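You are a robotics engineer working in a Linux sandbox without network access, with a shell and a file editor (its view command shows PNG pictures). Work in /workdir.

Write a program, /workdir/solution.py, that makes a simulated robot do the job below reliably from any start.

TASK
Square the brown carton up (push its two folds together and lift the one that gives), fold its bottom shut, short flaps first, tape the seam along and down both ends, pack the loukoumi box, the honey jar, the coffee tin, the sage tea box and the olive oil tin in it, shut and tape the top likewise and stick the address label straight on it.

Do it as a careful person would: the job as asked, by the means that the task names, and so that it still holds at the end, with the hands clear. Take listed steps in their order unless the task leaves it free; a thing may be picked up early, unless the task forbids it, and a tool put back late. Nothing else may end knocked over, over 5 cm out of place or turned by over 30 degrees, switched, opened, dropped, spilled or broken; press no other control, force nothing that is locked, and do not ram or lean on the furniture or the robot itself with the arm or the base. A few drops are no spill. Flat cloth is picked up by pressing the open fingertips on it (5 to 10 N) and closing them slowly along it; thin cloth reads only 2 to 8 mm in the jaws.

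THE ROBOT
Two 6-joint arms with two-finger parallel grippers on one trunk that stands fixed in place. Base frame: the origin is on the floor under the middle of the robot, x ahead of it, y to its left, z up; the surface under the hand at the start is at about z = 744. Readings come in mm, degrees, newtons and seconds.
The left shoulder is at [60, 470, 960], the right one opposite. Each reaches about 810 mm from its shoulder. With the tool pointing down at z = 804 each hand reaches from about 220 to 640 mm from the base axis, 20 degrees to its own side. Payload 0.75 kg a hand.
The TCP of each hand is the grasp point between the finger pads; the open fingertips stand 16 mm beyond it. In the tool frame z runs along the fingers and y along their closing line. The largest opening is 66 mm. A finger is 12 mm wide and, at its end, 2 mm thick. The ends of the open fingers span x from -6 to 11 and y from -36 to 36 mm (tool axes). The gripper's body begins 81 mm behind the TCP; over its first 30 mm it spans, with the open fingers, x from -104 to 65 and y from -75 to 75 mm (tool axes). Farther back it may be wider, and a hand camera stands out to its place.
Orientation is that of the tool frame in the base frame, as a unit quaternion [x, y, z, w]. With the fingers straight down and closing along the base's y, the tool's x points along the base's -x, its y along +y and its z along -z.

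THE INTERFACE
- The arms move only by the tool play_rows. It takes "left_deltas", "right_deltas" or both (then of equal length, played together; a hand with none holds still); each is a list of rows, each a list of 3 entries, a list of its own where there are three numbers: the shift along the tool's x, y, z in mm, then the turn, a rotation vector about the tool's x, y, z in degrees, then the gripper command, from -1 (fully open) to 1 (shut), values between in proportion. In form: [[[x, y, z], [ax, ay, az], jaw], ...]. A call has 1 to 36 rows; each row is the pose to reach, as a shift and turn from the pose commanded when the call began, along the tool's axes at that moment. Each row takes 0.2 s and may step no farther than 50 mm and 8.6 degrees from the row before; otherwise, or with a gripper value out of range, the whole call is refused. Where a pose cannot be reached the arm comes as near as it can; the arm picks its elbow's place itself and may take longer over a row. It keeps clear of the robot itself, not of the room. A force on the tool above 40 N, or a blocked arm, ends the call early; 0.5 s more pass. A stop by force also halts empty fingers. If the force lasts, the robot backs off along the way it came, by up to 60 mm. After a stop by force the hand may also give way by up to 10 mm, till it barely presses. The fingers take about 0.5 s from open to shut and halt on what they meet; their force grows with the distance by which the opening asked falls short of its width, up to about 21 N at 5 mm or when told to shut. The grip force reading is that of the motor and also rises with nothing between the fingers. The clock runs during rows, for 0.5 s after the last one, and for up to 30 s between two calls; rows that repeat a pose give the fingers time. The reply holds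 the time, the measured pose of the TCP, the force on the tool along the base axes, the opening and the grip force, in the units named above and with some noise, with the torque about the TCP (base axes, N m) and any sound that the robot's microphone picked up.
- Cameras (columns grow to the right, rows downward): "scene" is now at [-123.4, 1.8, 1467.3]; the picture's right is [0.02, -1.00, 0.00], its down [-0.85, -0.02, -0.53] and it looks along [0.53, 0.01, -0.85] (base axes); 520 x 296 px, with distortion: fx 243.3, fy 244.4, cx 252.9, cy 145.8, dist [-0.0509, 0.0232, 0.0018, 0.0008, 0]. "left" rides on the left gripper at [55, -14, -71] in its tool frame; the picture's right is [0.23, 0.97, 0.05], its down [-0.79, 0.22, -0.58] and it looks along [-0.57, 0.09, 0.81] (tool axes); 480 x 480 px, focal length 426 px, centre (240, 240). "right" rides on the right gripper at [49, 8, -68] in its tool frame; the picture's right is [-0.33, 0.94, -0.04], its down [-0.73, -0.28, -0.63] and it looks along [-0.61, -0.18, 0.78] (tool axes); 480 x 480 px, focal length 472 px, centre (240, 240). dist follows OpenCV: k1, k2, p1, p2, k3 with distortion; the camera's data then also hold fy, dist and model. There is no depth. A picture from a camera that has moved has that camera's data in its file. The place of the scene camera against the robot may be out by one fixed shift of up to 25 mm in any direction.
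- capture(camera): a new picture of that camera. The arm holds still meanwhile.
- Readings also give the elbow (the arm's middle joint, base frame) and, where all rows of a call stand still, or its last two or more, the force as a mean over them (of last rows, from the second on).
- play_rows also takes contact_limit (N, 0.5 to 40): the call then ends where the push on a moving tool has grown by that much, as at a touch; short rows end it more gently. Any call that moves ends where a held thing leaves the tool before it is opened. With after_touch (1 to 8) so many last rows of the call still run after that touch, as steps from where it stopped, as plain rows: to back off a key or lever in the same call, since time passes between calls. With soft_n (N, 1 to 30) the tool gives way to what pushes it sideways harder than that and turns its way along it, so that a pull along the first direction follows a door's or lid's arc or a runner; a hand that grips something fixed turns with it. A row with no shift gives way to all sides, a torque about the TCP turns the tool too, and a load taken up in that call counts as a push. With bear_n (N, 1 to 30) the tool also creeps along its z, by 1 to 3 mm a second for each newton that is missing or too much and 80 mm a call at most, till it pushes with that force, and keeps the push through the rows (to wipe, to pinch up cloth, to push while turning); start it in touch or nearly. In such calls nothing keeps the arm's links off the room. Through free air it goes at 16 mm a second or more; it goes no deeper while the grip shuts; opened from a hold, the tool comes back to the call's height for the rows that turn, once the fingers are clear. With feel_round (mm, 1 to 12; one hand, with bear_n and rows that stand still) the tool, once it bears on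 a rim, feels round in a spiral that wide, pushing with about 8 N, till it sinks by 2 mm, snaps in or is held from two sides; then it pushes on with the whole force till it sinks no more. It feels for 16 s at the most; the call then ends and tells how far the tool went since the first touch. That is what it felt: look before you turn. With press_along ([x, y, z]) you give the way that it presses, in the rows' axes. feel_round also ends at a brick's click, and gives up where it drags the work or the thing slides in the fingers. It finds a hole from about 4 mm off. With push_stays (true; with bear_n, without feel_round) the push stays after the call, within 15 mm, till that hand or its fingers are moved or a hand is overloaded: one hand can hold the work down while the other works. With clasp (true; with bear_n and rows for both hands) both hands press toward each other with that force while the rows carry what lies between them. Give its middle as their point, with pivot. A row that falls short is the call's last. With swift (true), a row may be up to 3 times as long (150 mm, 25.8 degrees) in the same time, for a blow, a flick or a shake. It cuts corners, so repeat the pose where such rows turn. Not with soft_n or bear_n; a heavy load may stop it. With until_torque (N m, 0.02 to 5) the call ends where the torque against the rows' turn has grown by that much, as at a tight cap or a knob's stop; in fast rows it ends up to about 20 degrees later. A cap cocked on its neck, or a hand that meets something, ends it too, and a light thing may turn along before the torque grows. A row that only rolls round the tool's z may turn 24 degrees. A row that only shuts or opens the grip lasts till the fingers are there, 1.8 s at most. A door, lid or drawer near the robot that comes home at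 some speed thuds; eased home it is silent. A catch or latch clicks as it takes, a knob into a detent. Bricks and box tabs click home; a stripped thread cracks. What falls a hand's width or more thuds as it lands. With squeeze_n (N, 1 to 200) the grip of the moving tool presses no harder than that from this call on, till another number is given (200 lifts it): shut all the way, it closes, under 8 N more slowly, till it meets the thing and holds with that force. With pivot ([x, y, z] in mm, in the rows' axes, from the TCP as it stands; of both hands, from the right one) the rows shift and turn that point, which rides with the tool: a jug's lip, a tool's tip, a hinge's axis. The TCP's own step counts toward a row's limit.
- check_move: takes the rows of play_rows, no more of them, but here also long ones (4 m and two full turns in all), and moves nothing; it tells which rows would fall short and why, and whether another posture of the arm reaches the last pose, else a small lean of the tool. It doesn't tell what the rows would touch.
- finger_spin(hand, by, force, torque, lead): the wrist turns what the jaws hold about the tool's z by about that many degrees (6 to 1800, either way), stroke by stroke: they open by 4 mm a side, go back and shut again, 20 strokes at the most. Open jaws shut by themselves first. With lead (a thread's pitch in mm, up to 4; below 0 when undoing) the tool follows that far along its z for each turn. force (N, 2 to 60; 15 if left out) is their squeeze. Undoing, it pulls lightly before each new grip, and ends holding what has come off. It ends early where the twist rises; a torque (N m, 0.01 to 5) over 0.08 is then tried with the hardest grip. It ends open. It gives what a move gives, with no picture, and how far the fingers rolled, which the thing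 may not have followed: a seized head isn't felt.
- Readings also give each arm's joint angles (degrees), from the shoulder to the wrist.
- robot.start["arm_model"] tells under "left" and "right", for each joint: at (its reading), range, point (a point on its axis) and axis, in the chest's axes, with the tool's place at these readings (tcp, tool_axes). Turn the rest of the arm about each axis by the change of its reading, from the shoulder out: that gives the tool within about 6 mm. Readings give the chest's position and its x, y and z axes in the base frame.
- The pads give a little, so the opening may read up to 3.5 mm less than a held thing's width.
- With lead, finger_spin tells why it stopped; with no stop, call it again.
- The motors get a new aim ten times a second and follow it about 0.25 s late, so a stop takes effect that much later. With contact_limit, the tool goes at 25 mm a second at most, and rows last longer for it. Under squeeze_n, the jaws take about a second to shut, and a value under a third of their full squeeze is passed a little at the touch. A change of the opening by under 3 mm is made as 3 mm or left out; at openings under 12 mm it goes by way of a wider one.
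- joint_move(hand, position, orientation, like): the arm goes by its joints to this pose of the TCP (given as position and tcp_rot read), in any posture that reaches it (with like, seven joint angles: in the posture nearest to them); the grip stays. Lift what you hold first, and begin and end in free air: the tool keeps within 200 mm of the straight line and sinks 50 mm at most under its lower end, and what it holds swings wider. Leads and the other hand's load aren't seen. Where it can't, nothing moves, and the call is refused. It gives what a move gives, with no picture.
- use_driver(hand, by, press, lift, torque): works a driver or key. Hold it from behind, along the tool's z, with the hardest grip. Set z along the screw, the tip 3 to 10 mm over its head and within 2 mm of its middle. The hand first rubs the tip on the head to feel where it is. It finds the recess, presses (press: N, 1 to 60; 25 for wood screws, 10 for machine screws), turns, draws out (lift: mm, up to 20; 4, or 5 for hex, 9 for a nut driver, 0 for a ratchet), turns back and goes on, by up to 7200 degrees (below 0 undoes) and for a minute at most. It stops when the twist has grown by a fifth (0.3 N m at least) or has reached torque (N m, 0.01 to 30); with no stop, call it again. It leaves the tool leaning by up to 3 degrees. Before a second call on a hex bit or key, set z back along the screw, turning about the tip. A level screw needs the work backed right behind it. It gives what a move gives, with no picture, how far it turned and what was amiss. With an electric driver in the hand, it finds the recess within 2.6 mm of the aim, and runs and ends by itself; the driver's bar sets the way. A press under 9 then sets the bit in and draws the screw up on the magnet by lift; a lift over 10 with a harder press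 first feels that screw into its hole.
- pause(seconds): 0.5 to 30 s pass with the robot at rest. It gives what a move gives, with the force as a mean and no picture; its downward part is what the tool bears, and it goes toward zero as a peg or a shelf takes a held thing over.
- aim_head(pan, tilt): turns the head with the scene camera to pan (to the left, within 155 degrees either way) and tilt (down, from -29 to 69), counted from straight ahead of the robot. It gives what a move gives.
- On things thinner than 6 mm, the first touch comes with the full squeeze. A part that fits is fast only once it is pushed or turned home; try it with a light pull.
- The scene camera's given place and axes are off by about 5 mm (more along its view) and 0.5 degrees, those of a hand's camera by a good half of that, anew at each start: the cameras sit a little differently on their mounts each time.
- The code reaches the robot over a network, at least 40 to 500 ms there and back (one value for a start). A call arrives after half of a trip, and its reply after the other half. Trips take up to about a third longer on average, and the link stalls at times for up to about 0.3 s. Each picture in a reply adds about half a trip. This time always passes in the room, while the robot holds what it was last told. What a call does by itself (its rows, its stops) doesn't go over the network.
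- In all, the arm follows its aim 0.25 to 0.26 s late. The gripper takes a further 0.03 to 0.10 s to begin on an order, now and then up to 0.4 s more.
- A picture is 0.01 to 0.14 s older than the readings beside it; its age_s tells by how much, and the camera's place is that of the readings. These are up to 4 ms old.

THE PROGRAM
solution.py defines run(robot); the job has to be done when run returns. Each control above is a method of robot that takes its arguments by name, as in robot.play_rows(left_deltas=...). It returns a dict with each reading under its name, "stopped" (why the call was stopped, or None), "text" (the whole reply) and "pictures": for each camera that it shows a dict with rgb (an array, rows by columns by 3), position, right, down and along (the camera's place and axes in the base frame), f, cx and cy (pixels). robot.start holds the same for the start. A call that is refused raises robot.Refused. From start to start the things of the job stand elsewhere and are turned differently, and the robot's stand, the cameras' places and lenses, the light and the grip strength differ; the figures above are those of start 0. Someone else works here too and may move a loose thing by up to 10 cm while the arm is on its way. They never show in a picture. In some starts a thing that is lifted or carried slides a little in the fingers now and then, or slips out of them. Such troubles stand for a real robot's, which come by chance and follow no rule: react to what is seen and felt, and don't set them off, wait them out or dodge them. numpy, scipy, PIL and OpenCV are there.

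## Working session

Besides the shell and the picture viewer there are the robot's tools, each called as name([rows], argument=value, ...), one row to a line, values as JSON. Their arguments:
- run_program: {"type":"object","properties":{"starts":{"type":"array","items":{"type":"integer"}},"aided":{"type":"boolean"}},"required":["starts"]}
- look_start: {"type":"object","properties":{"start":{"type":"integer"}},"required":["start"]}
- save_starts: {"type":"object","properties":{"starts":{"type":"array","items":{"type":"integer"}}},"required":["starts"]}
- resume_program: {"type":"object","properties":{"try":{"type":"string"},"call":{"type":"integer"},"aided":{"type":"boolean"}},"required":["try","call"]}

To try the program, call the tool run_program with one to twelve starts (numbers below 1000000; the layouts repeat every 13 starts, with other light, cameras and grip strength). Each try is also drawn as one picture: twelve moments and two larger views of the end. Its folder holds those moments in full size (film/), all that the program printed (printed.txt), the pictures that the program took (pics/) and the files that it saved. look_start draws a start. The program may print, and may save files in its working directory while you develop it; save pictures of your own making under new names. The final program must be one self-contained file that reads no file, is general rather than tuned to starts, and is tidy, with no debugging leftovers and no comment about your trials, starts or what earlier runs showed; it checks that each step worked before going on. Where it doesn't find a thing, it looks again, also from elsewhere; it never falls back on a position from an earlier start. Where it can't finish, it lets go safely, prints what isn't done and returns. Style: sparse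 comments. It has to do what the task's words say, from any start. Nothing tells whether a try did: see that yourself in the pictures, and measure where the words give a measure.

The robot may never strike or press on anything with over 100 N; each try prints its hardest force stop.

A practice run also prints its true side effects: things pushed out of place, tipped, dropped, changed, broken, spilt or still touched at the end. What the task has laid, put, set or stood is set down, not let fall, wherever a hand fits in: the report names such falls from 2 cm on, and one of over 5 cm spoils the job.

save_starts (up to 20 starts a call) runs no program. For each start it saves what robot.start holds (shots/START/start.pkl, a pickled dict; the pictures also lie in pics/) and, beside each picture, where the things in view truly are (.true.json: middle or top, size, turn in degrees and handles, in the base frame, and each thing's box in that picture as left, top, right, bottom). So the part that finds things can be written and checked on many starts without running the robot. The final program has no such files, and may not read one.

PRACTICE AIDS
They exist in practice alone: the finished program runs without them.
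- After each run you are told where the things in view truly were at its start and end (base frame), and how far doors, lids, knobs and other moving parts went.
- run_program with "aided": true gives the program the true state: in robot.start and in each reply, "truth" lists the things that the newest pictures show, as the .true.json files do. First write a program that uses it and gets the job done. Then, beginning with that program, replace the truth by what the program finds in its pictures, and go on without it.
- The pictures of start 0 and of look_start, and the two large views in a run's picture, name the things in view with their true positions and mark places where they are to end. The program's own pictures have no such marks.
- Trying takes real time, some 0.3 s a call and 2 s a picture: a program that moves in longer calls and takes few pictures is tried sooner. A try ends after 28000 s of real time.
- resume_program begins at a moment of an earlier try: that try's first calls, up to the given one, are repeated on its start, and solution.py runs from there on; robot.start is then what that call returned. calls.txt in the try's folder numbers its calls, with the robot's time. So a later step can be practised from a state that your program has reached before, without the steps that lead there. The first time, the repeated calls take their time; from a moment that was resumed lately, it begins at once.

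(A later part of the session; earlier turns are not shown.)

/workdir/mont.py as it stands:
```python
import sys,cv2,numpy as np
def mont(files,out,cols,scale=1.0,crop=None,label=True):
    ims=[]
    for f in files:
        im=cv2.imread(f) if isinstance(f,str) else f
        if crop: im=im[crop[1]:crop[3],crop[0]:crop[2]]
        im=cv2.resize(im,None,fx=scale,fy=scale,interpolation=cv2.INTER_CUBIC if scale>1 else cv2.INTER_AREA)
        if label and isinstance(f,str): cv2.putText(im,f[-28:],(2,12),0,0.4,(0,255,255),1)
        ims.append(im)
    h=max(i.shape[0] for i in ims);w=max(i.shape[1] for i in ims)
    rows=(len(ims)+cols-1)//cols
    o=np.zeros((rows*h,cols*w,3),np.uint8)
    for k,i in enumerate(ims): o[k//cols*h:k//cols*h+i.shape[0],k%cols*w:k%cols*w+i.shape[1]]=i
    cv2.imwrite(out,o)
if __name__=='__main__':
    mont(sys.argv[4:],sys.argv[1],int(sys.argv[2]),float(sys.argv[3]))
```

resume_program(try="039_start0", call=124, aided=true)

```text
start 0: the program ran to its end; ended at 233 s after 8 calls; force stops 0; side effects: none; picture: runs/040_start0/film.png
truly, at the start (base frame, mm): loukoumi box middle [358.0, 102.0, 761.0], turned 27.0 degrees; brown carton inside top [418.0, -147.0, 828.0], turned -81.0 degrees; honey jar middle [561.0, 271.0, 775.0], turned -93.0 degrees; coffee tin middle [426.0, 236.0, 782.0], turned 5.0 degrees; sage tea box middle [335.0, 230.0, 779.0], turned -167.0 degrees; olive oil tin middle [671.0, 144.0, 782.0], turned -80.0 degrees; address label middle [486.0, 102.0, 819.0], turned -76.0 degrees; brown carton left bottom flap middle [370.0, -115.0, 753.0], turned to 0.0 degrees (shut 90.0, open 0.0); brown carton front bottom flap middle [372.0, -155.0, 746.0], turned to 0.0 degrees (shut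 90.0, open 0.0); label feeder middle [511.0, 108.0, 782.0], turned -76.0 degrees; brown carton left wall middle [456.0, -101.0, 753.0], turned to 2.0 degrees (shut 90.0, open 0.0); brown carton back bottom flap middle [398.0, -313.0, 756.0], turned to 0.0 degrees (shut 90.0, open 0.0); brown carton left top flap middle [542.0, -87.0, 753.0], turned to 0.0 degrees (shut 90.0, open 0.0); brown carton back wall middle [488.0, -298.0, 756.0], turned to 178.0 degrees (shut 90.0, open 0.0); brown carton front top flap middle [552.0, -126.0, 746.0], turned to 0.0 degrees (shut 90.0, open 0.0); brown carton back top flap middle [578.0, -284.0, 756.0], turned to 0.0 degrees (shut 90.0, open 0.0)
truly, at the end (base frame, mm): brown carton middle [367.0, -124.0, 876.0], turned -65.0 degrees; loukoumi box middle [358.0, 102.0, 761.0], turned 27.0 degrees; honey jar middle [561.0, 271.0, 775.0], turned -93.0 degrees; coffee tin middle [426.0, 236.0, 782.0], turned 5.0 degrees; sage tea box middle [335.0, 230.0, 779.0], turned -167.0 degrees; address label middle [486.0, 102.0, 819.0], turned -76.0 degrees; brown carton front bottom flap middle [396.0, -111.0, 951.0], turned to 52.0 degrees (shut 90.0, open 0.0); brown carton left bottom flap middle [406.0, -20.0, 923.0], turned to 88.8 degrees (shut 90.0, open 0.0); brown carton back bottom flap middle [488.0, -74.0, 951.0], turned to 52.9 degrees (shut 90.0, open 0.0); brown carton right bottom flap middle [478.0, -165.0, 923.0], turned to 88.8 degrees (shut 90.0, open 0.0); brown carton left wall middle [390.0, 18.0, 876.0], turned to 87.6 degrees (shut 90.0, open 0.0); brown carton right wall middle [494.0, -202.0, 876.0], turned to 87.6 degrees (shut 90.0, open 0.0); brown carton front top flap middle [366.0, -125.0, 784.0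], turned to -0.4 degrees (shut 90.0, open 0.0); red tape gun middle [618.0, -587.0, 773.0], turned 40.0 degrees; brown carton left top flap middle [390.0, 18.0, 788.0], turned to 0.0 degrees (shut 90.0, open 0.0); label feeder middle [511.0, 108.0, 782.0], turned -76.0 degrees
truly, parts that move: brown carton left bottom flap turns from 90 (shut) to 0 (open) degrees: 0 at the start, 0 to 100.7 on the way, 88.8 at the end; brown carton front bottom flap turns from 90 (shut) to 0 (open) degrees: 0 at the start, -1.5 to 90.3 on the way, 52 at the end; brown carton left wall turns from 90 (shut) to 0 (open) degrees: 2 at the start, 2 to 88.3 on the way, 87.6 at the end; brown carton back bottom flap turns from 90 (shut) to 0 (open) degrees: 0 at the start, 0 to 90.3 on the way, 52.9 at the end; brown carton left top flap turns from 90 (shut) to 0 (open) degrees: 0 at the start, 0 to 0 on the way, 0 at the end; brown carton back wall turns from 90 (shut) to 0 (open) degrees: 178 at the start, 91.7 to 178 on the way, 91.8 at the end; brown carton front top flap turns from 90 (shut) to 0 (open) degrees: 0 at the start, -1.8 to 2.5 on the way, -0.4 at the end; brown carton back top flap turns from 90 (shut) to 0 (open) degrees: 0 at the start, 0 to 0 on the way, 0 at the end
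```

```bash
cd /workdir && ./lq; python3 sheet.py last lrs 126 999 3 0.7
```

```text
 C mid [420 -148 876] yaw -85  open 88 B[90, 90, 90, 90] T[-2, 0, 0, 0]
126 l p [385 -56 945] e [1.4 -0.2 5.4]  F [3 -4 10] w 0.0
127 l p [325 -119 931] e [-0.8 3 -8.7]  F [-4 15 -1] w 0.0
127 r p [512 -142 943] e [11 -16.1 1.1]  F [-8 -10 6] w 0.0
 C mid [448 -92 876] yaw -63  open 88 B[52, 90, 90, 90] T[-2, 0, 0, 0]
129 l p [324 -121 1019] e [-2.3 0.3 -0.5]  F [0 -1 -6] w 0.0
129 r p [500 -124 1024] e [-1.3 1.2 2.2]  F [2 2 -5] w 0.0
 C mid [442 -92 876] yaw -65  open 88 B[52, 89, 53, 89] T[0, 0, 0, 0]
131 r p [512 -567 1022] e [-2.2 0.1 1 ]  F [10 -2 1] w 65.7
[{'name': 'red tape gun', 'centre': [618.0, -587.0, 773.0], 'size': [307.0, 125.0, 58.0], 'yaw': 40.0, 'tilt': 0, 'foot_top_z': [744.0, 802.0], 'handles': [[558.0, -660.0, 773.0]], 'n': 132}]
3
```

View /workdir/v/a.png

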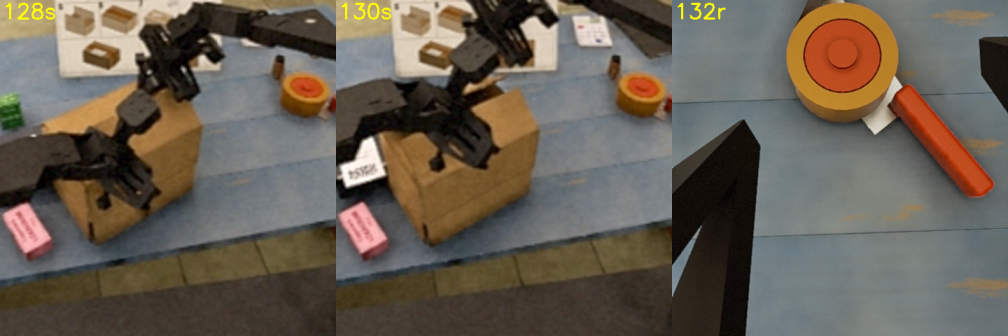

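```bash
cd /workdir && ls && wc -l src/*.py && cat mk && cat src/kin.py src/motion.py
```

```text
__pycache__
ba.py
cal
dry.py
e1.py
e2.py
e3.py
e4.py
e5.py
e6.py
e7.py
e8.py
f7.py
lg
lq
mk
mont.py
off.py
pics
runs
sheet.py
shots
solution.py
src
start0
t.py
t2.py
v
  153 src/calib.py
   56 src/carton.py
  139 src/dev.py
   96 src/dev0.py
  136 src/kin.py
  164 src/motion.py
  188 src/plan.py
  932 total
#!/bin/bash
cd /workdir; cat src/kin.py src/calib.py src/motion.py src/plan.py src/carton.py src/dev.py "$@" > solution.py; python3 -m py_compile solution.py
import numpy as np
import cv2
from scipy.optimize import least_squares
from scipy.spatial.transform import Rotation

X, Y, Z = np.eye(3)
SIDE = {"left": 1.0, "right": -1.0}


def vec(*a):
    return np.array(a, float)


def unit(v):
    v = np.asarray(v, float)
    return v / np.linalg.norm(v)


def norm(v):
    return float(np.linalg.norm(v))


def rot(axis, deg):
    return Rotation.from_rotvec(unit(axis) * np.radians(deg)).as_matrix()


def expm(v):
    return Rotation.from_rotvec(np.radians(v)).as_matrix()


def logm(R):
    return np.degrees(Rotation.from_matrix(R).as_rotvec())


def wrap(a, period=360.0):
    return (a + period / 2) % period - period / 2


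def heading(v):
    return float(np.degrees(np.arctan2(v[1], v[0])))


def sind(a):
    return np.sin(np.radians(a))


def cosd(a):
    return np.cos(np.radians(a))


def frame(z, x=None, y=None):
    """Tool axes from the fingers' direction and a hint for one other axis."""
    z = unit(z)
    if x is not None:
        y = unit(np.cross(z, x))
    x = unit(np.cross(y, z))
    return np.column_stack([x, np.cross(z, x), z])


UPPER, CRANK, FORE, HAND = 305.94, 11.31, 300.0, 200.0
LIMITS = np.array([[-175, 175], [-104, 70], [20, 170], [-175, 175], [-105, 126], [-175, 175]], float)


def shoulder(hand):
    return vec(60, 470 * SIDE[hand], 960)


def plane_turn(a, i, j):
    c, s = cosd(a), sind(a)
    R = np.zeros(np.shape(a) + (3, 3))
    R[..., i, i], R[..., i, j], R[..., j, i], R[..., j, j], R[..., 3 - i - j, 3 - i - j] = c, -s, s, c, 1
    return R


def turn_y(a):
    return plane_turn(a, 2, 0)


def turn_z(a):
    return plane_turn(a, 0, 1)


def chain(hand, q):
    """Elbow, wrist, TCP and tool axes at the six joint angles q, or at a whole array of such."""
    s, q = SIDE[hand], np.moveaxis(q, -1, 0)
    R = turn_z(-s * q[0])
    elbow = shoulder(hand) + UPPER * (R @ turn_y(q[1] + CRANK))[..., 2]
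    R = R @ turn_y(q[1] + q[2])
    wrist = elbow + FORE * R[..., 2]
    R = R @ turn_z(-s * q[3]) @ turn_y(q[4]) @ turn_z(-s * q[5])
    return elbow, wrist, wrist + HAND * R[..., 2], R


def postures(hand, p, R):
    """The two elbow-up postures for a pose; out of reach, the elbow comes out straight."""
    s = SIDE[hand]
    w = p - HAND * R[..., 2] - shoulder(hand)
    d = np.linalg.norm(w, axis=-1)
    az = np.degrees(np.arctan2(w[..., 1], w[..., 0]))
    bend = np.degrees(np.arccos(np.clip((d * d - UPPER ** 2 - FORE ** 2) / (2 * UPPER * FORE), -1, 1)))
    lift = np.degrees(np.arccos(w[..., 2] / d) - np.arcsin(np.clip(FORE * sind(bend) / d, -1, 1)))
    W = np.swapaxes(turn_z(az) @ turn_y(lift + bend), -1, -2) @ R
    b = np.degrees(np.arccos(np.clip(W[..., 2, 2], -1, 1)))
    a = np.degrees(np.arctan2(W[..., 1, 2], W[..., 0, 2]))
    c = np.degrees(np.arctan2(W[..., 2, 1], -W[..., 2, 0]))
    return np.array([np.stack([-s * az, lift - CRANK, bend + CRANK, wrap(-s * (a + k)), sign * b, wrap(-s * (c + k))], -1)
                     for k, sign in ((0, 1), (180, -1))])


def margin(q):
    return np.minimum(q - LIMITS[:, 0], LIMITS[:, 1] - q).min(-1)


def jacobian(hand, q):
    """TCP shift (mm) and turn (degrees) for one degree of each joint."""
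    s = SIDE[hand]
    elbow, wrist, p, R = chain(hand, q)
    across = turn_z(-s * q[0])[:, 1]
    fore = (wrist - elbow) / FORE
    axes = np.array([-s * Z, across, across, -s * fore, rot(fore, -s * q[3]) @ across, -s * R[:, 2]])
    points = np.array([shoulder(hand), shoulder(hand), elbow, wrist, wrist, wrist])
    return np.vstack([np.radians(np.cross(axes, p - points)).T, axes.T])


def torques(hand, q, point, force):
    """Joint torques (N m) of a force that acts on the tool at this point."""
    J = jacobian(hand, q)
    return (np.degrees(J[:3]).T @ force + J[3:].T @ np.cross(point - chain(hand, q)[2], force)) / 1000


def own_weight(hand, q):
    elbow, wrist, _, R = chain(hand, q)
    t = torques(hand, q, wrist + R @ vec(-12, 0, 80), -7.85 * Z)
    t[:3] += torques(hand, q, 0.4 * elbow + 0.6 * wrist, -7.35 * Z)[:3]
    t[:2] += torques(hand, q, 0.3 * shoulder(hand) + 0.7 * elbow, -7.85 * Z)[:2]
    return t


# ---------------------------------------------------------------- motion

class Trouble(Exception):
    """A step did not work."""


SAG = vec(0, .17, .09, .75, .48, 1.5)          # degrees per N m of the arm's own weight
GIVE = vec(.1, .3, .15, .9, .6, 1.5)           # degrees per N m of outer load
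RUB = vec(.12, .31, .39, .25, .25, .25)        # degrees by which a joint trails
RUB_LOAD = vec(0, .065, .03, 0, 0, 0)
OPEN, SHUT, TIP = -1.0, 1.0, 16.0
DOWN = frame(-Z, x=-X)
NO_PUSH = np.zeros(3)


def jaw_for(width):
    return float(np.clip(1 - width / 33.0, -1, 1))


class Way:
    """A waypoint: the TCP's true pose, the jaw command and the force to exert there."""

    def __init__(self, p, R, jaw=None, push=NO_PUSH):
        self.p, self.R, self.jaw, self.push = np.asarray(p, float), R, jaw, np.asarray(push, float)


def tip_at(point, R, jaw=None, push=NO_PUSH):
    return Way(point - TIP * R[:, 2], R, jaw, push)


class Arm:
    def __init__(self, name, start):
        self.name, self.side = name, SIDE[name]
        self.trim = np.zeros(len(SPREAD))
        self.read(start)
        camera, R = View(start["pictures"][name]), Rotation.from_quat(start[name + "_tcp_rot"]).as_matrix()
        self.mount = R.T @ (camera.p - start[name + "_position"]), R.T @ camera.R
        self.aim, self.aim_q = Way(self.p, self.R, OPEN), self.q.copy()
        self.sent = None
        self.trail, self.bias = np.zeros(6), np.zeros(6)
        self.load, self.load_at, self.push_at, self.held = 0.0, np.zeros(3), np.zeros(3), []

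    def read(self, reply):
        n = self.name
        q = np.delete(reply[n + "_joint angles"], 2)
        _, _, p, R = chain(n, q)
        told = Rotation.from_quat(reply[n + "_tcp_rot"]).as_matrix()
        self.q = q + joint_step(n, q, np.r_[reply[n + "_position"] - p, logm(told @ R.T)])
        self.true_q = self.q + joint_error(self.trim, own_weight(n, self.q))
        _, _, p, self.R = chain(n, self.true_q)
        self.p = p + self.trim[6:9]
        self.tip = self.p + TIP * self.R[:, 2]
        self.force, self.width = vec(*reply[n + "_ft_force"]), reply[n + "_grip_width"]

    def solve(self, p, R, near=None, slack=1.0):
        """The posture for this pose that is nearest to near, if it is within the limits."""
        qs = postures(self.name, p - self.trim[6:9], R)
        if near is not None:
            qs = sorted(qs, key=lambda q: np.abs(wrap(q - near)).sum())[:1]
        qs = [q for q in qs if margin(q - self.trim[:6]) >= slack]
        return qs[0] if qs else None

    def command(self, q, way, trail):
        """The pose to ask for so that the soft joints come to rest at q."""
        weight = own_weight(self.name, q)
        outer = torques(self.name, q, way.p + way.R @ self.load_at, -self.load * Z)
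        outer -= torques(self.name, q, way.p + way.R @ self.push_at, way.push)
        asked = q - joint_error(self.trim, weight) - SAG * weight - GIVE * outer + self.bias
        asked += (RUB + RUB_LOAD * np.abs(weight + outer)) * trail
        return chain(self.name, np.clip(asked, LIMITS[:, 0] + 0.3, LIMITS[:, 1] - 0.3))[2:]


class Rig:
    def __init__(self, robot):
        self.robot = robot
        self.left, self.right = Arm("left", robot.start), Arm("right", robot.start)
        self.arms = (self.left, self.right)

    def call(self, name, **args):
        try:
            reply = getattr(self.robot, name)(**args)
        except self.robot.Refused as why:
            raise Trouble(f"{name} was refused: {why}")
        if "left_position" in reply:
            for arm in self.arms:
                arm.read(reply)
        return reply

    def jump(self, arm, p, R, q=None):
        """Goes by the joints, through free air."""
        q = arm.solve(p, R) if q is None else q
        if q is None:
            raise Trouble(f"out of the {arm.name} hand's reach")
        way = Way(p, R, arm.aim.jaw)
        arm.bias = np.zeros(6)
        trail = np.clip(arm.trail + (q - arm.aim_q) / 0.15, -1, 1)
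        sent = arm.command(q, way, trail)
        reply = self.call("joint_move", hand=arm.name, position=sent[0].tolist(), like=np.insert(q, 2, 0).tolist(),
                          orientation=Rotation.from_matrix(sent[1]).as_quat().tolist())
        arm.aim, arm.aim_q, arm.trail, arm.sent = way, q, trail, sent
        self.check(reply, [arm])

    def resume(self, arm):
        if arm.sent is None:
            self.jump(arm, arm.aim.p, arm.aim.R, arm.aim_q)

    def check(self, reply, arms):
        if reply["stopped"]:
            for arm in arms:
                arm.aim, arm.aim_q, arm.sent = Way(arm.p, arm.R, arm.aim.jaw), arm.true_q, None
            raise Trouble(f"the arm was stopped: {reply['stopped']}")

    def move(self, arm, *ways, **how):
        self.move_both({arm: ways}, **how)

    def move_both(self, paths, step=25.0, turn=6.0, **options):
        """Straight lines through the waypoints; the hands reach their k-th waypoints together."""
        for arm in paths:
            self.resume(arm)
        rows = {arm: [(arm.aim, arm.aim_q, arm.trail, arm.sent)] for arm in paths}
        for k in range(max(map(len, paths.values()))):
            legs = {arm: (rows[arm][-1][0], ways[min(k, len(ways) - 1)]) for arm, ways in paths.items()}
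            n = max(max(norm(b.p - a.p) / step, norm(logm(a.R.T @ b.R)) / turn, norm(b.push - a.push) / 3, 1)
                    for a, b in legs.values())
            n = int(np.ceil(n - 1e-6))
            for arm, (a, b) in legs.items():
                spin = logm(a.R.T @ b.R)
                for t in np.arange(1, n + 1) / n:
                    way = Way(a.p + t * (b.p - a.p), a.R @ expm(t * spin), a.jaw if b.jaw is None else b.jaw,
                              a.push + t * (b.push - a.push))
                    _, before, trail, _ = rows[arm][-1]
                    q = arm.solve(way.p, way.R, before)
                    if q is None or np.abs(q - before).max() > 45:
                        raise Trouble(f"out of the {arm.name} hand's reach")
                    trail = np.clip(trail + (q - before) / 0.15, -1, 1)
                    rows[arm].append((way, q, trail, arm.command(q, way, trail)))
        self.play(rows, options)

    def play(self, rows, options):
        total, first = len(next(iter(rows.values()))), 1
        while first < total:
            end = first + 1
            while end < min(total, first + 36) and all(
                    norm(logm(arm.sent[1].T @ r[end][3][1])) < 150 for arm, r in rows.items()):
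                end += 1
            deltas = {}
            for arm, r in rows.items():
                p0, R0 = arm.sent
                deltas[arm.name + "_deltas"] = [[(R0.T @ (p - p0)).tolist(), logm(R0.T @ R).tolist(), way.jaw]
                                                for way, _, _, (p, R) in r[first:end]]
            reply = self.call("play_rows", **deltas, **options)
            for arm, r in rows.items():
                arm.aim, arm.aim_q, arm.trail, arm.sent = r[end - 1]
            self.check(reply, rows)
            first = end

    def jaws(self, arm, jaw, rows=3, **options):
        self.move(arm, *[Way(arm.aim.p, arm.aim.R, jaw, arm.aim.push)] * rows, **options)

    def look(self, arm=None):
        camera = arm.name if arm else "scene"
        return View(self.call("capture", camera=camera)["pictures"][camera], arm)
```

```bash
cd /workdir && cat src/plan.py src/carton.py src/dev.py f7.py dry.py
```

```text
# ---------------------------------------------------------------- planning

class Box:
    def __init__(self, p, R, size, touch=0.0):
        """touch: how far up from their tips the fingers may meet it."""
        self.p, self.R, self.half, self.touch = np.asarray(p, float), R, np.asarray(size, float) / 2, touch


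def touched(boxes, depth=15.0):
    return [Box(b.p, b.R, 2 * b.half, depth) for b in boxes]


PLATFORM = Box((-150, 0, 730), np.eye(3), (600, 1400, 200))
FINGER_LEVELS = vec(1, 8, 16, 25, 36, 48, 61, 78)
PALM = [(x, y, -86, 14) for x in (-10, 10) for y in (-62, -38, -13, 13, 38, 62)] + \
       [(x, y, z, 17) for x, z in ((-91, -112), (-72, -120)) for y in (-9, 9)] + \
       [(-48, 0, -125, 14), (-10, 0, -116, 32), (0, 0, -155, 36), (0, 0, -200, 30)]


def hand_balls(arm, width):
    """Balls that fill the hand and its load: tool-frame centre, radius and distance from the fingertips."""
    balls = []
    for h in FINGER_LEVELS:
        r, wide = min(1 + 0.15 * h, 10), 22 if h > 70 else 6 + 0.35 * h
        balls += [(2 + x * (wide - r), y * (width / 2 + 0.1 * min(h, 61) + r), TIP - h, r, h)
                  for x in (-1, 1) for y in (-1, 1)]
    lens = arm.mount[0] - 11 * arm.mount[1][:, 2]
    rest = PALM + [(*lens, 15), (lens[0] - 20, lens[1], -86, 8)] + list(arm.held)
    return np.array(balls + [(*b, 999) for b in rest])


def arm_balls(arm, q, width):
    balls = hand_balls(arm, width)
    elbow, wrist, p, R = chain(arm.name, q)
    t = np.linspace(0.12, 1, 8)[:, None]
    elbow, wrist = elbow[..., None, :], wrist[..., None, :]
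    centres = np.concatenate([p[..., None, :] + balls[:, :3] @ np.swapaxes(R, -1, -2), wrist + t * (elbow - wrist),
                              elbow + t[:6:2] * (shoulder(arm.name) - elbow)], -2)
    return centres + arm.trim[6:9], np.r_[balls[:, 3], [30] * 7, [45] * 4], np.r_[balls[:, 4], [999] * 11]


def leaning(tilt, toward, roll=0):
    """Tool axes: fingers tilted from straight down toward a heading, camera below them when not rolled."""
    return turn_z(toward) @ turn_y(180 - tilt) @ turn_z(roll)


def back(way, by, up=0.0, jaw=None):
    return Way(way.p - by * way.R[:, 2] + up * Z, way.R, jaw)


class Planner(Rig):
    def __init__(self, robot):
        super().__init__(robot)
        self.table, self.room = None, {}
        self.random = np.random.default_rng(0)

    def other(self, arm):
        return self.left if arm is self.right else self.right

    def clearance(self, arm, q, boxes=(), width=None, mate=None):
        """The least gap between the arm at the postures q and the room, these boxes and the other arm."""
        c, r, level = arm_balls(arm, q, arm.width if width is None else width)
        c = c.astype(np.float32)
        gap = (c[..., 2] - r - self.table)[..., level > 30].min(-1)
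        for b in [PLATFORM, *self.room.values(), *boxes]:
            d = np.abs((c - b.p.astype(np.float32)) @ b.R.astype(np.float32)) - b.half.astype(np.float32)
            out = np.maximum(d, 0)
            d = np.sqrt(np.einsum("...i,...i", out, out)) - r
            gap = np.minimum(gap, d[..., level > b.touch].min(-1))
        if mate is not False:
            other = self.other(arm)
            mate_q, mate_width = mate or (other.aim_q, other.width)
            k, s, _ = arm_balls(other, mate_q, mate_width)
            c, r, k, s = c[..., 8:, :], r[8:], k[..., 8:, :].astype(np.float32), s[8:]
            d = (c * c).sum(-1)[..., None] + (k * k).sum(-1)[..., None, :] - 2 * c @ np.swapaxes(k, -1, -2)
            gap = np.minimum(gap, ((np.sqrt(np.abs(d)) - s).min(-1) - r).min(-1) - 12)
        return gap

    def choose(self, arm, options, boxes=(), width=None, costs=0.0, room=15.0, least=2.0, mate=None, here=False):
        """The best of several paths of equal length, and its postures.

        boxes may hold one list for each waypoint; with here, the path goes on from the arm's present posture."""
        p, R = np.array([[w.p for w in o] for o in options]), np.array([[w.R for w in o] for o in options])
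        q = postures(arm.name, p - arm.trim[6:9], R)
        run = np.concatenate([np.broadcast_to(arm.aim_q, q[:, :, :1].shape), q], 2)
        steps = np.abs(np.diff(run, axis=2)).max(-1)
        slack, bent, elbow = margin(q - arm.trim[:6]).min(-1), np.abs(q[..., 4]).min(-1), q[..., 2].min(-1)
        score = 0.5 * np.minimum(slack - 10, 0) + 0.3 * np.minimum(bent - 25, 0) + 0.3 * np.minimum(elbow - 50, 0)
        score -= costs + 0.01 * steps.sum(-1) + 0.01 * np.abs(q[..., 3]).max(-1)
        score[(slack < 2.5) | (bent < 8) | (steps[..., 0 if here else 1:].max(-1, initial=0) > 75)] = -np.inf
        order = np.argsort(-score, axis=None)
        score, q = score.ravel(), q.reshape(-1, *q.shape[2:])
        order, best, nearest = order[np.isfinite(score[order])], (-np.inf, None), -np.inf
        for first in range(0, len(order), 40):
            batch = order[first:first + 40]
            if score[batch[0]] <= best[0]:
                break
            if len(boxes) and isinstance(boxes[0], list):
                mates = [mate and (np.atleast_2d(mate[0])[min(k, len(np.atleast_2d(mate[0])) - 1)], mate[1])
                         for k in range(len(boxes))]
                gap = np.min([self.clearance(arm, q[batch, k], b, width, mates[k]) for k, b in enumerate(boxes)], 0)
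            else:
                gap = self.clearance(arm, q[batch], boxes, width, mate).min(-1)
            total = np.where(gap >= least, score[batch] + np.minimum(gap - room, 0), -np.inf)
            nearest = max(nearest, gap.max())
            if total.max() > best[0]:
                best = total.max(), batch[total.argmax()], gap[total.argmax()]
        if best[1] is None:
            raise Trouble(f"no room for the {arm.name} hand ({nearest:.0f} mm)")
        self.rating = best[0], best[2]
        return options[best[1] % len(options)], q[best[1]]

    def route(self, arm, goal, boxes, width):
        """Postures that lead to the goal without a collision."""
        start = arm.aim_q
        ends = self.clearance(arm, np.array([start, goal]), boxes, width)

        def filled(corners):
            legs = [np.linspace(a, b, int(np.abs(b - a) @ vec(.6, .6, .5, .2, .25, .15)) + 2)[1:]
                    for a, b in zip(corners, corners[1:])]
            return np.vstack([start, *legs])

        def passable(path, room):
            if np.abs(np.diff(path[:, 3]))[np.abs(path[1:, 4]) < 10].sum() > 25:
                return False
            k = np.arange(len(path))
            need = np.minimum(room, np.minimum(ends[0] - 2 + 1.5 * k, ends[1] - 2 + 1.5 * k[::-1]))
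            return all((self.clearance(arm, path[part], boxes, width) >= need[part]).all()
                       for part in (k[2::6], k[k % 6 != 2]))

        for room in (25.0, 12.0):
            tries = [[start, goal]]
            for n in range(500):
                size = self.random.uniform(0.2, 1.5)
                shift = size * (self.random.normal(size=6) * vec(15, 15, 18, 25, 30, 25) + vec(-6, -18, 0, 0, 0, 0))
                shares = ([0.5], [0.1, 0.9], [0.15], [0.85], [0.0, 1.0])[n % 5]
                vias = [start + (goal - start) * np.clip(t + 0.2 * self.random.normal(size=6), 0, 1) + shift
                        for t in shares]
                tries.append([start, *np.clip(vias, LIMITS[:, 0] + 8, LIMITS[:, 1] - 8), goal])
            tries.sort(key=lambda c: np.linalg.norm(np.diff(c, axis=0) * vec(2, 2, 2, 1, 1, .6), axis=1).sum())
            for corners in tries:
                if passable(filled(corners), room):
                    return corners
        raise Trouble(f"no free way for the {arm.name} arm")

    def travel(self, arm, goal, boxes=(), jaw=None, pace=1.0):
        """Goes to a posture by the joints, around what is in the way."""
        self.resume(arm)
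        jaw = arm.aim.jaw if jaw is None else jaw
        corners = self.route(arm, goal, boxes, max(arm.width, 33 * (1 - jaw)))
        rows = [(arm.aim, arm.aim_q, arm.trail, arm.sent)]
        for a, b in zip(corners, corners[1:]):
            _, _, p, R = chain(arm.name, np.linspace(a, b, 21))
            turn = max(norm(logm(u.T @ v)) for u, v in zip(R, R[1:]))
            n = max(20 * np.linalg.norm(np.diff(p, axis=0), axis=1).max() / 35, 20 * turn / 6.5, np.abs(b - a).max() / 9)
            for q in np.linspace(a, b, int(n / pace) + 2)[1:]:
                _, _, p, R = chain(arm.name, q)
                way = Way(p + arm.trim[6:9], R, jaw)
                trail = np.clip(rows[-1][2] + (q - rows[-1][1]) / 0.15, -1, 1)
                rows.append((way, q, trail, arm.command(q, way, trail)))
        self.play({arm: rows}, {})
        if np.abs(arm.true_q - goal).max() > 30:
            self.jump(arm, arm.aim.p, arm.aim.R, goal)

    def approach(self, arm, options, boxes=(), jaw=None, **how):
        """Chooses a path and goes to its beginning; gives the rest of it."""
        ways, q = self.choose(arm, options, boxes, None if jaw is None else 33 * (1 - jaw), **how)
        self.travel(arm, q[0], boxes[0] if len(boxes) and isinstance(boxes[0], list) else boxes, jaw)
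        return ways[1:]

    def park(self, arm, boxes=(), jaw=None):
        self.approach(arm, [[Way(vec(330, 480 * arm.side, 1040), DOWN)]], boxes, jaw)

    def peek(self, arm, eye, target, boxes=()):
        """A picture of the target from about this place."""
        options, costs = [], []
        inward = unit((shoulder(arm.name) - eye) * [1, 1, 0])
        for shift in (0, 40, 80, 130, 200):
            for rise in (0, 50, -50):
                at = eye + shift * inward + rise * Z
                for roll in range(0, 360, 20):
                    R = frame(target - at, x=vec(.3, .9, .1)) @ turn_z(roll) @ arm.mount[1].T
                    options.append([Way(at - R @ arm.mount[0], R)])
                    costs.append(0.15 * (shift + abs(rise)))
        self.approach(arm, options, boxes, None if arm.held else OPEN, costs=np.array(costs), room=35, least=15)
        return self.look(arm)


# ---------------------------------------------------------------- the carton

LONG, SHORT, FLAP, BOARD = 240.0, 160.0, 81.0, 4.0
FRONT, RIGHT, BACK, LEFT = range(4)
BOTTOM, TOP = -1, 1


class Carton:
    """Its axes run along the front wall, from bottom to top and toward the back wall; p is the front wall's middle."""

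    def __init__(self, p, R, opening, flaps=None):
        self.p, self.R, self.opening = np.asarray(p, float), R, opening
        self.flaps = dict(flaps or {(wall, end): 0.0 for wall in range(4) for end in (BOTTOM, TOP)})

    def but(self, flaps=None, opening=None):
        return Carton(self.p, self.R, self.opening if opening is None else opening, {**self.flaps, **(flaps or {})})

    def moved(self, middle, turn=np.eye(3)):
        return Carton(middle + turn @ (self.p - self.middle), turn @ self.R, self.opening, self.flaps)

    @property
    def across(self):
        return self.R @ vec(cosd(self.opening), 0, sind(self.opening))

    @property
    def middle(self):
        return self.p + SHORT / 2 * self.across

    def wall(self, wall):
        """The middle of a wall's inner face, the way along it, its outward normal, its length and its height."""
        a, d = self.R[:, 0], self.across
        along = (a, d, -a, -d)[wall]
        p = self.middle + (-SHORT * d, LONG * a, SHORT * d, -LONG * a)[wall] / 2
        return p, along, np.cross(self.R[:, 1], along), (LONG, SHORT)[wall % 2], (101.0, 93.0)[wall % 2]

    def flap(self, wall, end, angle=None):
        """The middle of a flap's crease, the way along the crease, the way to its edge and its outward normal."""
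        p, along, out, _, height = self.wall(wall)
        f, up = self.flaps[wall, end] if angle is None else angle, end * self.R[:, 1]
        return p + BOARD / 2 * out + height / 2 * up, along, up * cosd(f) - out * sind(f), out * cosd(f) + up * sind(f)

    def boards(self):
        boards = {}
        for wall in range(4):
            p, along, out, length, height = self.wall(wall)
            boards[wall] = Box(p + BOARD / 2 * out, np.column_stack([along, self.R[:, 1], out]), (length, height, BOARD))
            for end in (BOTTOM, TOP):
                p, along, way, out = self.flap(wall, end)
                boards[wall, end] = Box(p + FLAP / 2 * way, np.column_stack([along, way, out]),
                                        (length - 8, FLAP, BOARD))
        return boards

    def boxes(self, *touch, depth=15.0):
        return [Box(b.p, b.R, 2 * b.half, depth * (key in touch)) for key, b in self.boards().items()]


import pickle, json, os, time, traceback
np.set_printoptions(precision=1, suppress=True, linewidth=190)
LOG = open("log.txt", "w")
REC, VIEWS, TRUTH = [], [], {}
DEV = dict(n=0)


def log(*a):
    print(*a, file=LOG, flush=True)


def carton_line():
    s = ""
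    for k, t in sorted(TRUTH.items()):
        if t["n"] >= DEV["moved"]:
            if "now" in t:
                s += " " + "".join(w[0] for w in k.split()[2:]) + "=%.0f" % t["now"]
            elif k in ("brown carton", "red tape gun"):
                s += f" [{k.split()[-1]} {t['centre']} y{t['yaw']} t{t['tilt']}]"
            elif k == "brown carton inside":
                s += f" [in {t['top']} y{t['yaw']}]"
    return s.replace(".0", "")


_call, _look = Rig.call, Rig.look
DEV["moved"] = 0


def dev_call(self, name, **kw):
    DEV["n"] += 1
    r = _call(self, name, **kw)
    for t in r.get("truth", []) if name == "capture" else []:
        TRUTH[t["name"]] = dict(t, n=DEV["n"])
    if name != "capture":
        DEV["moved"] = DEV["n"]
        REC.append(dict(n=DEV["n"], f=name, kw=kw, r={k: v for k, v in r.items() if k not in ("truth", "text")}))
        extra = [l for l in r["text"].split("\n") if not l.startswith(("left_", "right_", "chest", "head", "time", "truth")) and "allow a turn" not in l]
        if extra:
            log(DEV["n"], "  !!", extra)
    return r


_check = Rig.check


def dev_check(self, reply, arms):
    for a in arms:
        log(DEV["n"], a.name[0], "p", a.p.round(), "e", a.p - a.aim.p, logm(a.R @ a.aim.R.T), "q", a.q.round(), "F", a.force.round(), "w", a.width)
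        REC[-1][a.name] = dict(q=a.q, true_q=a.true_q, aim_q=a.aim_q, sent=a.sent, p=a.p, R=a.R, aim=(a.aim.p, a.aim.R, a.aim.push), trail=a.trail, jaw=a.aim.jaw, load=(a.load, a.load_at, a.push_at, a.held))
    _check(self, reply, arms)


def dev_look(self, arm=None):
    v = _look(self, arm)
    v.n = DEV["n"]
    v.truth = {k: t for k, t in TRUTH.items() if t["n"] >= DEV["moved"]}
    v.arms = {a.name: (a.true_q, a.trim, a.width) for a in self.arms}
    VIEWS.append(v)
    log(DEV["n"], "pic", arm.name if arm else "scene")
    return v


Rig.call, Rig.look, Rig.check = dev_call, dev_look, dev_check


def dev_rig(robot, start, call=0, run=None):
    DEV["n"] = call
    s = robot.start
    first = pickle.load(open(f"/workdir/shots/{start}/start.pkl", "rb"))
    s["pictures"] = first["pictures"]
    for t in s.get("truth", []):
        TRUTH[t["name"]] = dict(t, n=call)
    rig = globals().get('Job', Planner)(robot)
    cal = pickle.load(open(f"/workdir/cal/{start}.pkl", "rb"))
    for a, t in zip(rig.arms, cal["trims"]):
        a.trim, a.mount = t, cal["mount"][a.name]
        a.read(s)
        a.aim, a.aim_q = Way(a.p, a.R, SHUT if s[a.name + "_gripper_force"] > 5 or a.width < 3 else jaw_for(a.width)), a.true_q
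    rig.table = cal["table"]
    import glob
    for f in glob.glob(f"/workdir/shots/{start}/pics/*.true.json"):
        d = json.load(open(f))
        for t in (d if isinstance(d, list) else d["things"]):
            if "carton" not in t["name"] and "foot_top_z" in t:
                rig.room[t["name"]] = Box(t["centre"], turn_z(t["yaw"]), t["size"])
    if run:
        old = [r for r in pickle.load(open(f"/workdir/runs/{run:03d}_start{start}/rec.pkl", "rb")) if r["n"] <= call]
        REC.extend(old)
        for r in old:
            for a in rig.arms:
                if a.name in r:
                    d = r[a.name]
                    a.aim, a.aim_q, a.sent, a.trail = Way(d["aim"][0], d["aim"][1], d.get("jaw", a.aim.jaw), d["aim"][2]), d["aim_q"], d["sent"], d["trail"]
                    a.load, a.load_at, a.push_at, a.held = d.get("load", (0.0, np.zeros(3), np.zeros(3), []))
    return rig


def run(robot):
    try:
        main(robot)
    except Exception:
        e = traceback.format_exc().split("\n"); log("\n".join(l for l in e if "~~" not in l and "^^" not in l and not l.startswith("  File"))[-700:])
    pickle.dump(REC, open("rec.pkl", "wb"))
    pickle.dump([vars(v) for v in VIEWS], open("views.pkl", "wb"))

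def gun_in_hand(R):
    t=TRUTH['red tape gun'];c,h=vec(*t['centre']),vec(*t['handles'][0])
    log('  gun centre in tool',R.R.T@(c-R.p),'handle',R.R.T@(h-R.p),t.get('size'),t.get('foot_top_z'))

NAMES = dict(front=FRONT, right=RIGHT, back=BACK, left=LEFT)
def true_carton(guess, truth=None):
    pts, flaps, opening = {}, dict(guess.flaps), guess.opening
    for k, t in (truth or TRUTH).items():
        w = k.split()
        if w[1:2] != ["carton"] or w[-1] == "inside" or (truth is None and t["n"] < DEV["moved"]): continue
        key = FRONT if len(w) == 2 else NAMES[w[2]] if w[3] == "wall" else (NAMES[w[2]], BOTTOM if w[3] == "bottom" else TOP)
        pts[key] = vec(*t["centre"])
        if isinstance(key, tuple): flaps[key] = t["now"]
        elif key: opening = 180 - t["now"] if key == BACK else t["now"]
    if os.getcwd() == "/tmp/dry": return guess
    B = Carton(np.zeros(3), np.eye(3), opening, flaps).boards()
    m, w = np.array([B[k].p for k in pts]), np.array(list(pts.values()))
    R = Rotation.align_vectors(w - w.mean(0), m - m.mean(0))[0].as_matrix()
    c = Carton(w.mean(0) - R @ m.mean(0), R, opening, flaps)
    c.miss = np.abs(m @ R.T + c.p - w).max()
    return c
def tell(c):
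    return f"mid {c.middle.round()} yaw {heading(c.R[:,0]):.0f} up {c.R[2].round(2).tolist()} open {c.opening:.0f} B{[round(c.flaps[w,BOTTOM]) for w in range(4)]} T{[round(c.flaps[w,TOP]) for w in range(4)]}"
def see(g, c):
    g.look(); c = true_carton(c); log("   C", tell(c)); return c
_choose = Planner.choose
def dev_choose(self, arm, options, *a, **k):
    t = time.time(); w, q = _choose(self, arm, options, *a, **k)
    z = w[-1].R[:, 2]
    log("   chose", arm.name[0], "of", len(options), "score %.1f gap %.1f" % self.rating, "tilt %.0f toward %.0f" % (np.degrees(np.arccos(-z[2])), heading(z)), q[-1].round(), "%.1fs" % (time.time() - t))
    return w, q
Planner.choose = dev_choose
def push_plan(g,arm,c,wall,end,to,r=58,ss=(0,),tilts=(10,20,30,40,50,60),mate=None,lead=25,least=-3):
    f0=c.flaps[wall,end];fs=np.r_[f0-lead,np.linspace(f0,to,7)]
    def on(f,R,s):
        p,al,way,out=c.flap(wall,end,f)
        return tip_at(p+s*al+r*way+3*out,R)
    h=heading(-c.wall(wall)[2])
    opts=[[on(f,leaning(t,h+d,roll),s) for f in fs] for t in tilts for s in ss for d in range(-105,106,15) for roll in range(-180,180,30)]
    boxes=[c.but({(wall,end):max(f,f0)}).boxes((wall,end),depth=40) for f in fs]
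    return g.choose(arm,opts,boxes,0,mate=mate,least=least)
def about(w,p,axis,deg,**k):
    M=rot(axis,deg);return Way(p+M@(w.p-p),M@w.R,**k)
def setup(robot,call,run):
    g=dev_rig(robot,0,call,run=run)
    g.room['leaflet']=Box((904,-190,880),turn_z(9),(190,420,270))
    a=turn_z(-85)[:,0]
    return g,g.left,g.right,see(g,Carton((336,-153,876),rot(a,-90)@turn_z(-85),86).but({(LEFT,BOTTOM):88,(RIGHT,BOTTOM):88}))
def pinch(g,arm,c,wall,end,ss,press=0):
    p,al,way,out=c.flap(wall,end)
    opts=[[back(w,60),back(w,30),w] for s in ss for h in range(-60,61,10) for y in (1,-1) for w in [tip_at(p+s*al+45*way,frame(rot(out,h)@-way,y=y*out))]]
    g.move(arm,*g.approach(arm,opts,[c.boxes(),[],[]],jaw_for(40)),step=12);g.jaws(arm,SHUT)
    if press: g.move(arm,Way(arm.aim.p,arm.aim.R,push=-press*Z))
def unpinch(g,arm):
    g.move(arm,Way(arm.aim.p,arm.aim.R));g.jaws(arm,jaw_for(40));g.move(arm,back(arm.aim,60))
def edge_pose(point,inward,outside,rho,gap,push,flip=1,dip=8):
    """inner finger's lower outer edge runs along inward and ends at point"""
    R=frame(inward,x=flip*Z);sy=np.sign(R[:,1]@outside)
    e=R@vec(.35*flip,.4*sy,1)
    R=rot(np.cross(e,inward),np.degrees(np.arccos(unit(e)@inward)))@R
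    R=rot(np.cross(Z,inward),dip)@rot(np.cross(outside,Z),rho)@R
    return Way(point-R@vec(2-6*flip,-sy*(gap/2+2),TIP),R,jaw_for(gap),-push*Z)
"""dry.py START | RUN[:start] CALL : kinematic dry run of solution.py"""
import sys,os,pickle,json,glob,runpy,copy
from off import *
if len(sys.argv)>2:
    d=rundir(sys.argv[1]);st=int(d.split('start')[1]);rec=[r for r in pickle.load(open(d+'/rec.pkl','rb')) if r['n']<=int(sys.argv[2])][-1]['r']
    tr={}
    for v in views(sys.argv[1]).values():
        if v.n<=int(sys.argv[2])+3: tr.update(v.truth)
else: st=int(sys.argv[1]);rec={};tr={}
S=pickle.load(open(f'/workdir/shots/{st}/start.pkl','rb'));S.update(rec)
TR={}
for f in glob.glob(f'/workdir/shots/{st}/pics/*.true.json'):
    d=json.load(open(f))
    for t in (d if isinstance(d,list) else d['things']): TR[t['name']]=t
TR.update(tr);S['truth']=list(TR.values())
class Fake:
    class Refused(Exception): pass
    def __init__(s):
        s.start=S;s.s={k:v for k,v in S.items() if k not in('pictures','truth')};s.s['text']='time';s.s['stopped']=None;s.t=0
    def put(s,h,p,R,near=None):
        near=np.delete(near or s.s[h+'_joint angles'],2)
        q=sorted(postures(h,p,R),key=lambda q:np.abs(wrap(q-near)).sum())[0]
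        s.s[h+'_joint angles']=np.insert(q,2,0).tolist();s.s[h+'_position']=p.tolist();s.s[h+'_tcp_rot']=Rotation.from_matrix(R).as_quat().tolist()
    def joint_move(s,hand,position,orientation,like):
        s.put(hand,vec(*position),Rotation.from_quat(orientation).as_matrix(),like);return dict(s.s)
    def play_rows(s,**k):
        for h in SIDE:
            p,R=vec(*s.s[h+'_position']),Rotation.from_quat(s.s[h+'_tcp_rot']).as_matrix();pd,pr=np.zeros(3),np.eye(3)
            for d,r,j in k.get(h+'_deltas',[]):
                if norm(d-pd)>50 or norm(logm(pr.T@expm(r)))>8.6: raise s.Refused('row too long')
                pd,pr=vec(*d),expm(r);s.put(h,p+R@pd,R@pr);s.s[h+'_grip_width']=33*(1-j)
        return dict(s.s)
    def capture(s,camera): return dict(pictures=S['pictures'],truth=S['truth'])
    def aim_head(s,**k): return dict(s.s)
    pause=aim_head
os.makedirs('/tmp/dry',exist_ok=True);os.chdir('/tmp/dry')
fake=Fake()
if len(sys.argv)>2:
    for r in pickle.load(open(rundir(sys.argv[1])+'/rec.pkl','rb')):
        for h in SIDE:
            if r['n']<=int(sys.argv[2]) and h in r and r[h]['sent'] is not None: fake.put(h,*r[h]['sent'],np.insert(r[h]['q'],2,0).tolist())
runpy.run_path('/workdir/solution.py')['run'](fake)
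L=open('log.txt').read()
if 'Traceback' in L or 'Error' in L or 'Trouble' in L: print([l for l in L.split(chr(10)) if ' p [' in l][-2:],L[L.find('Traceback'):]);sys.exit(1)
print('dry ok')
```

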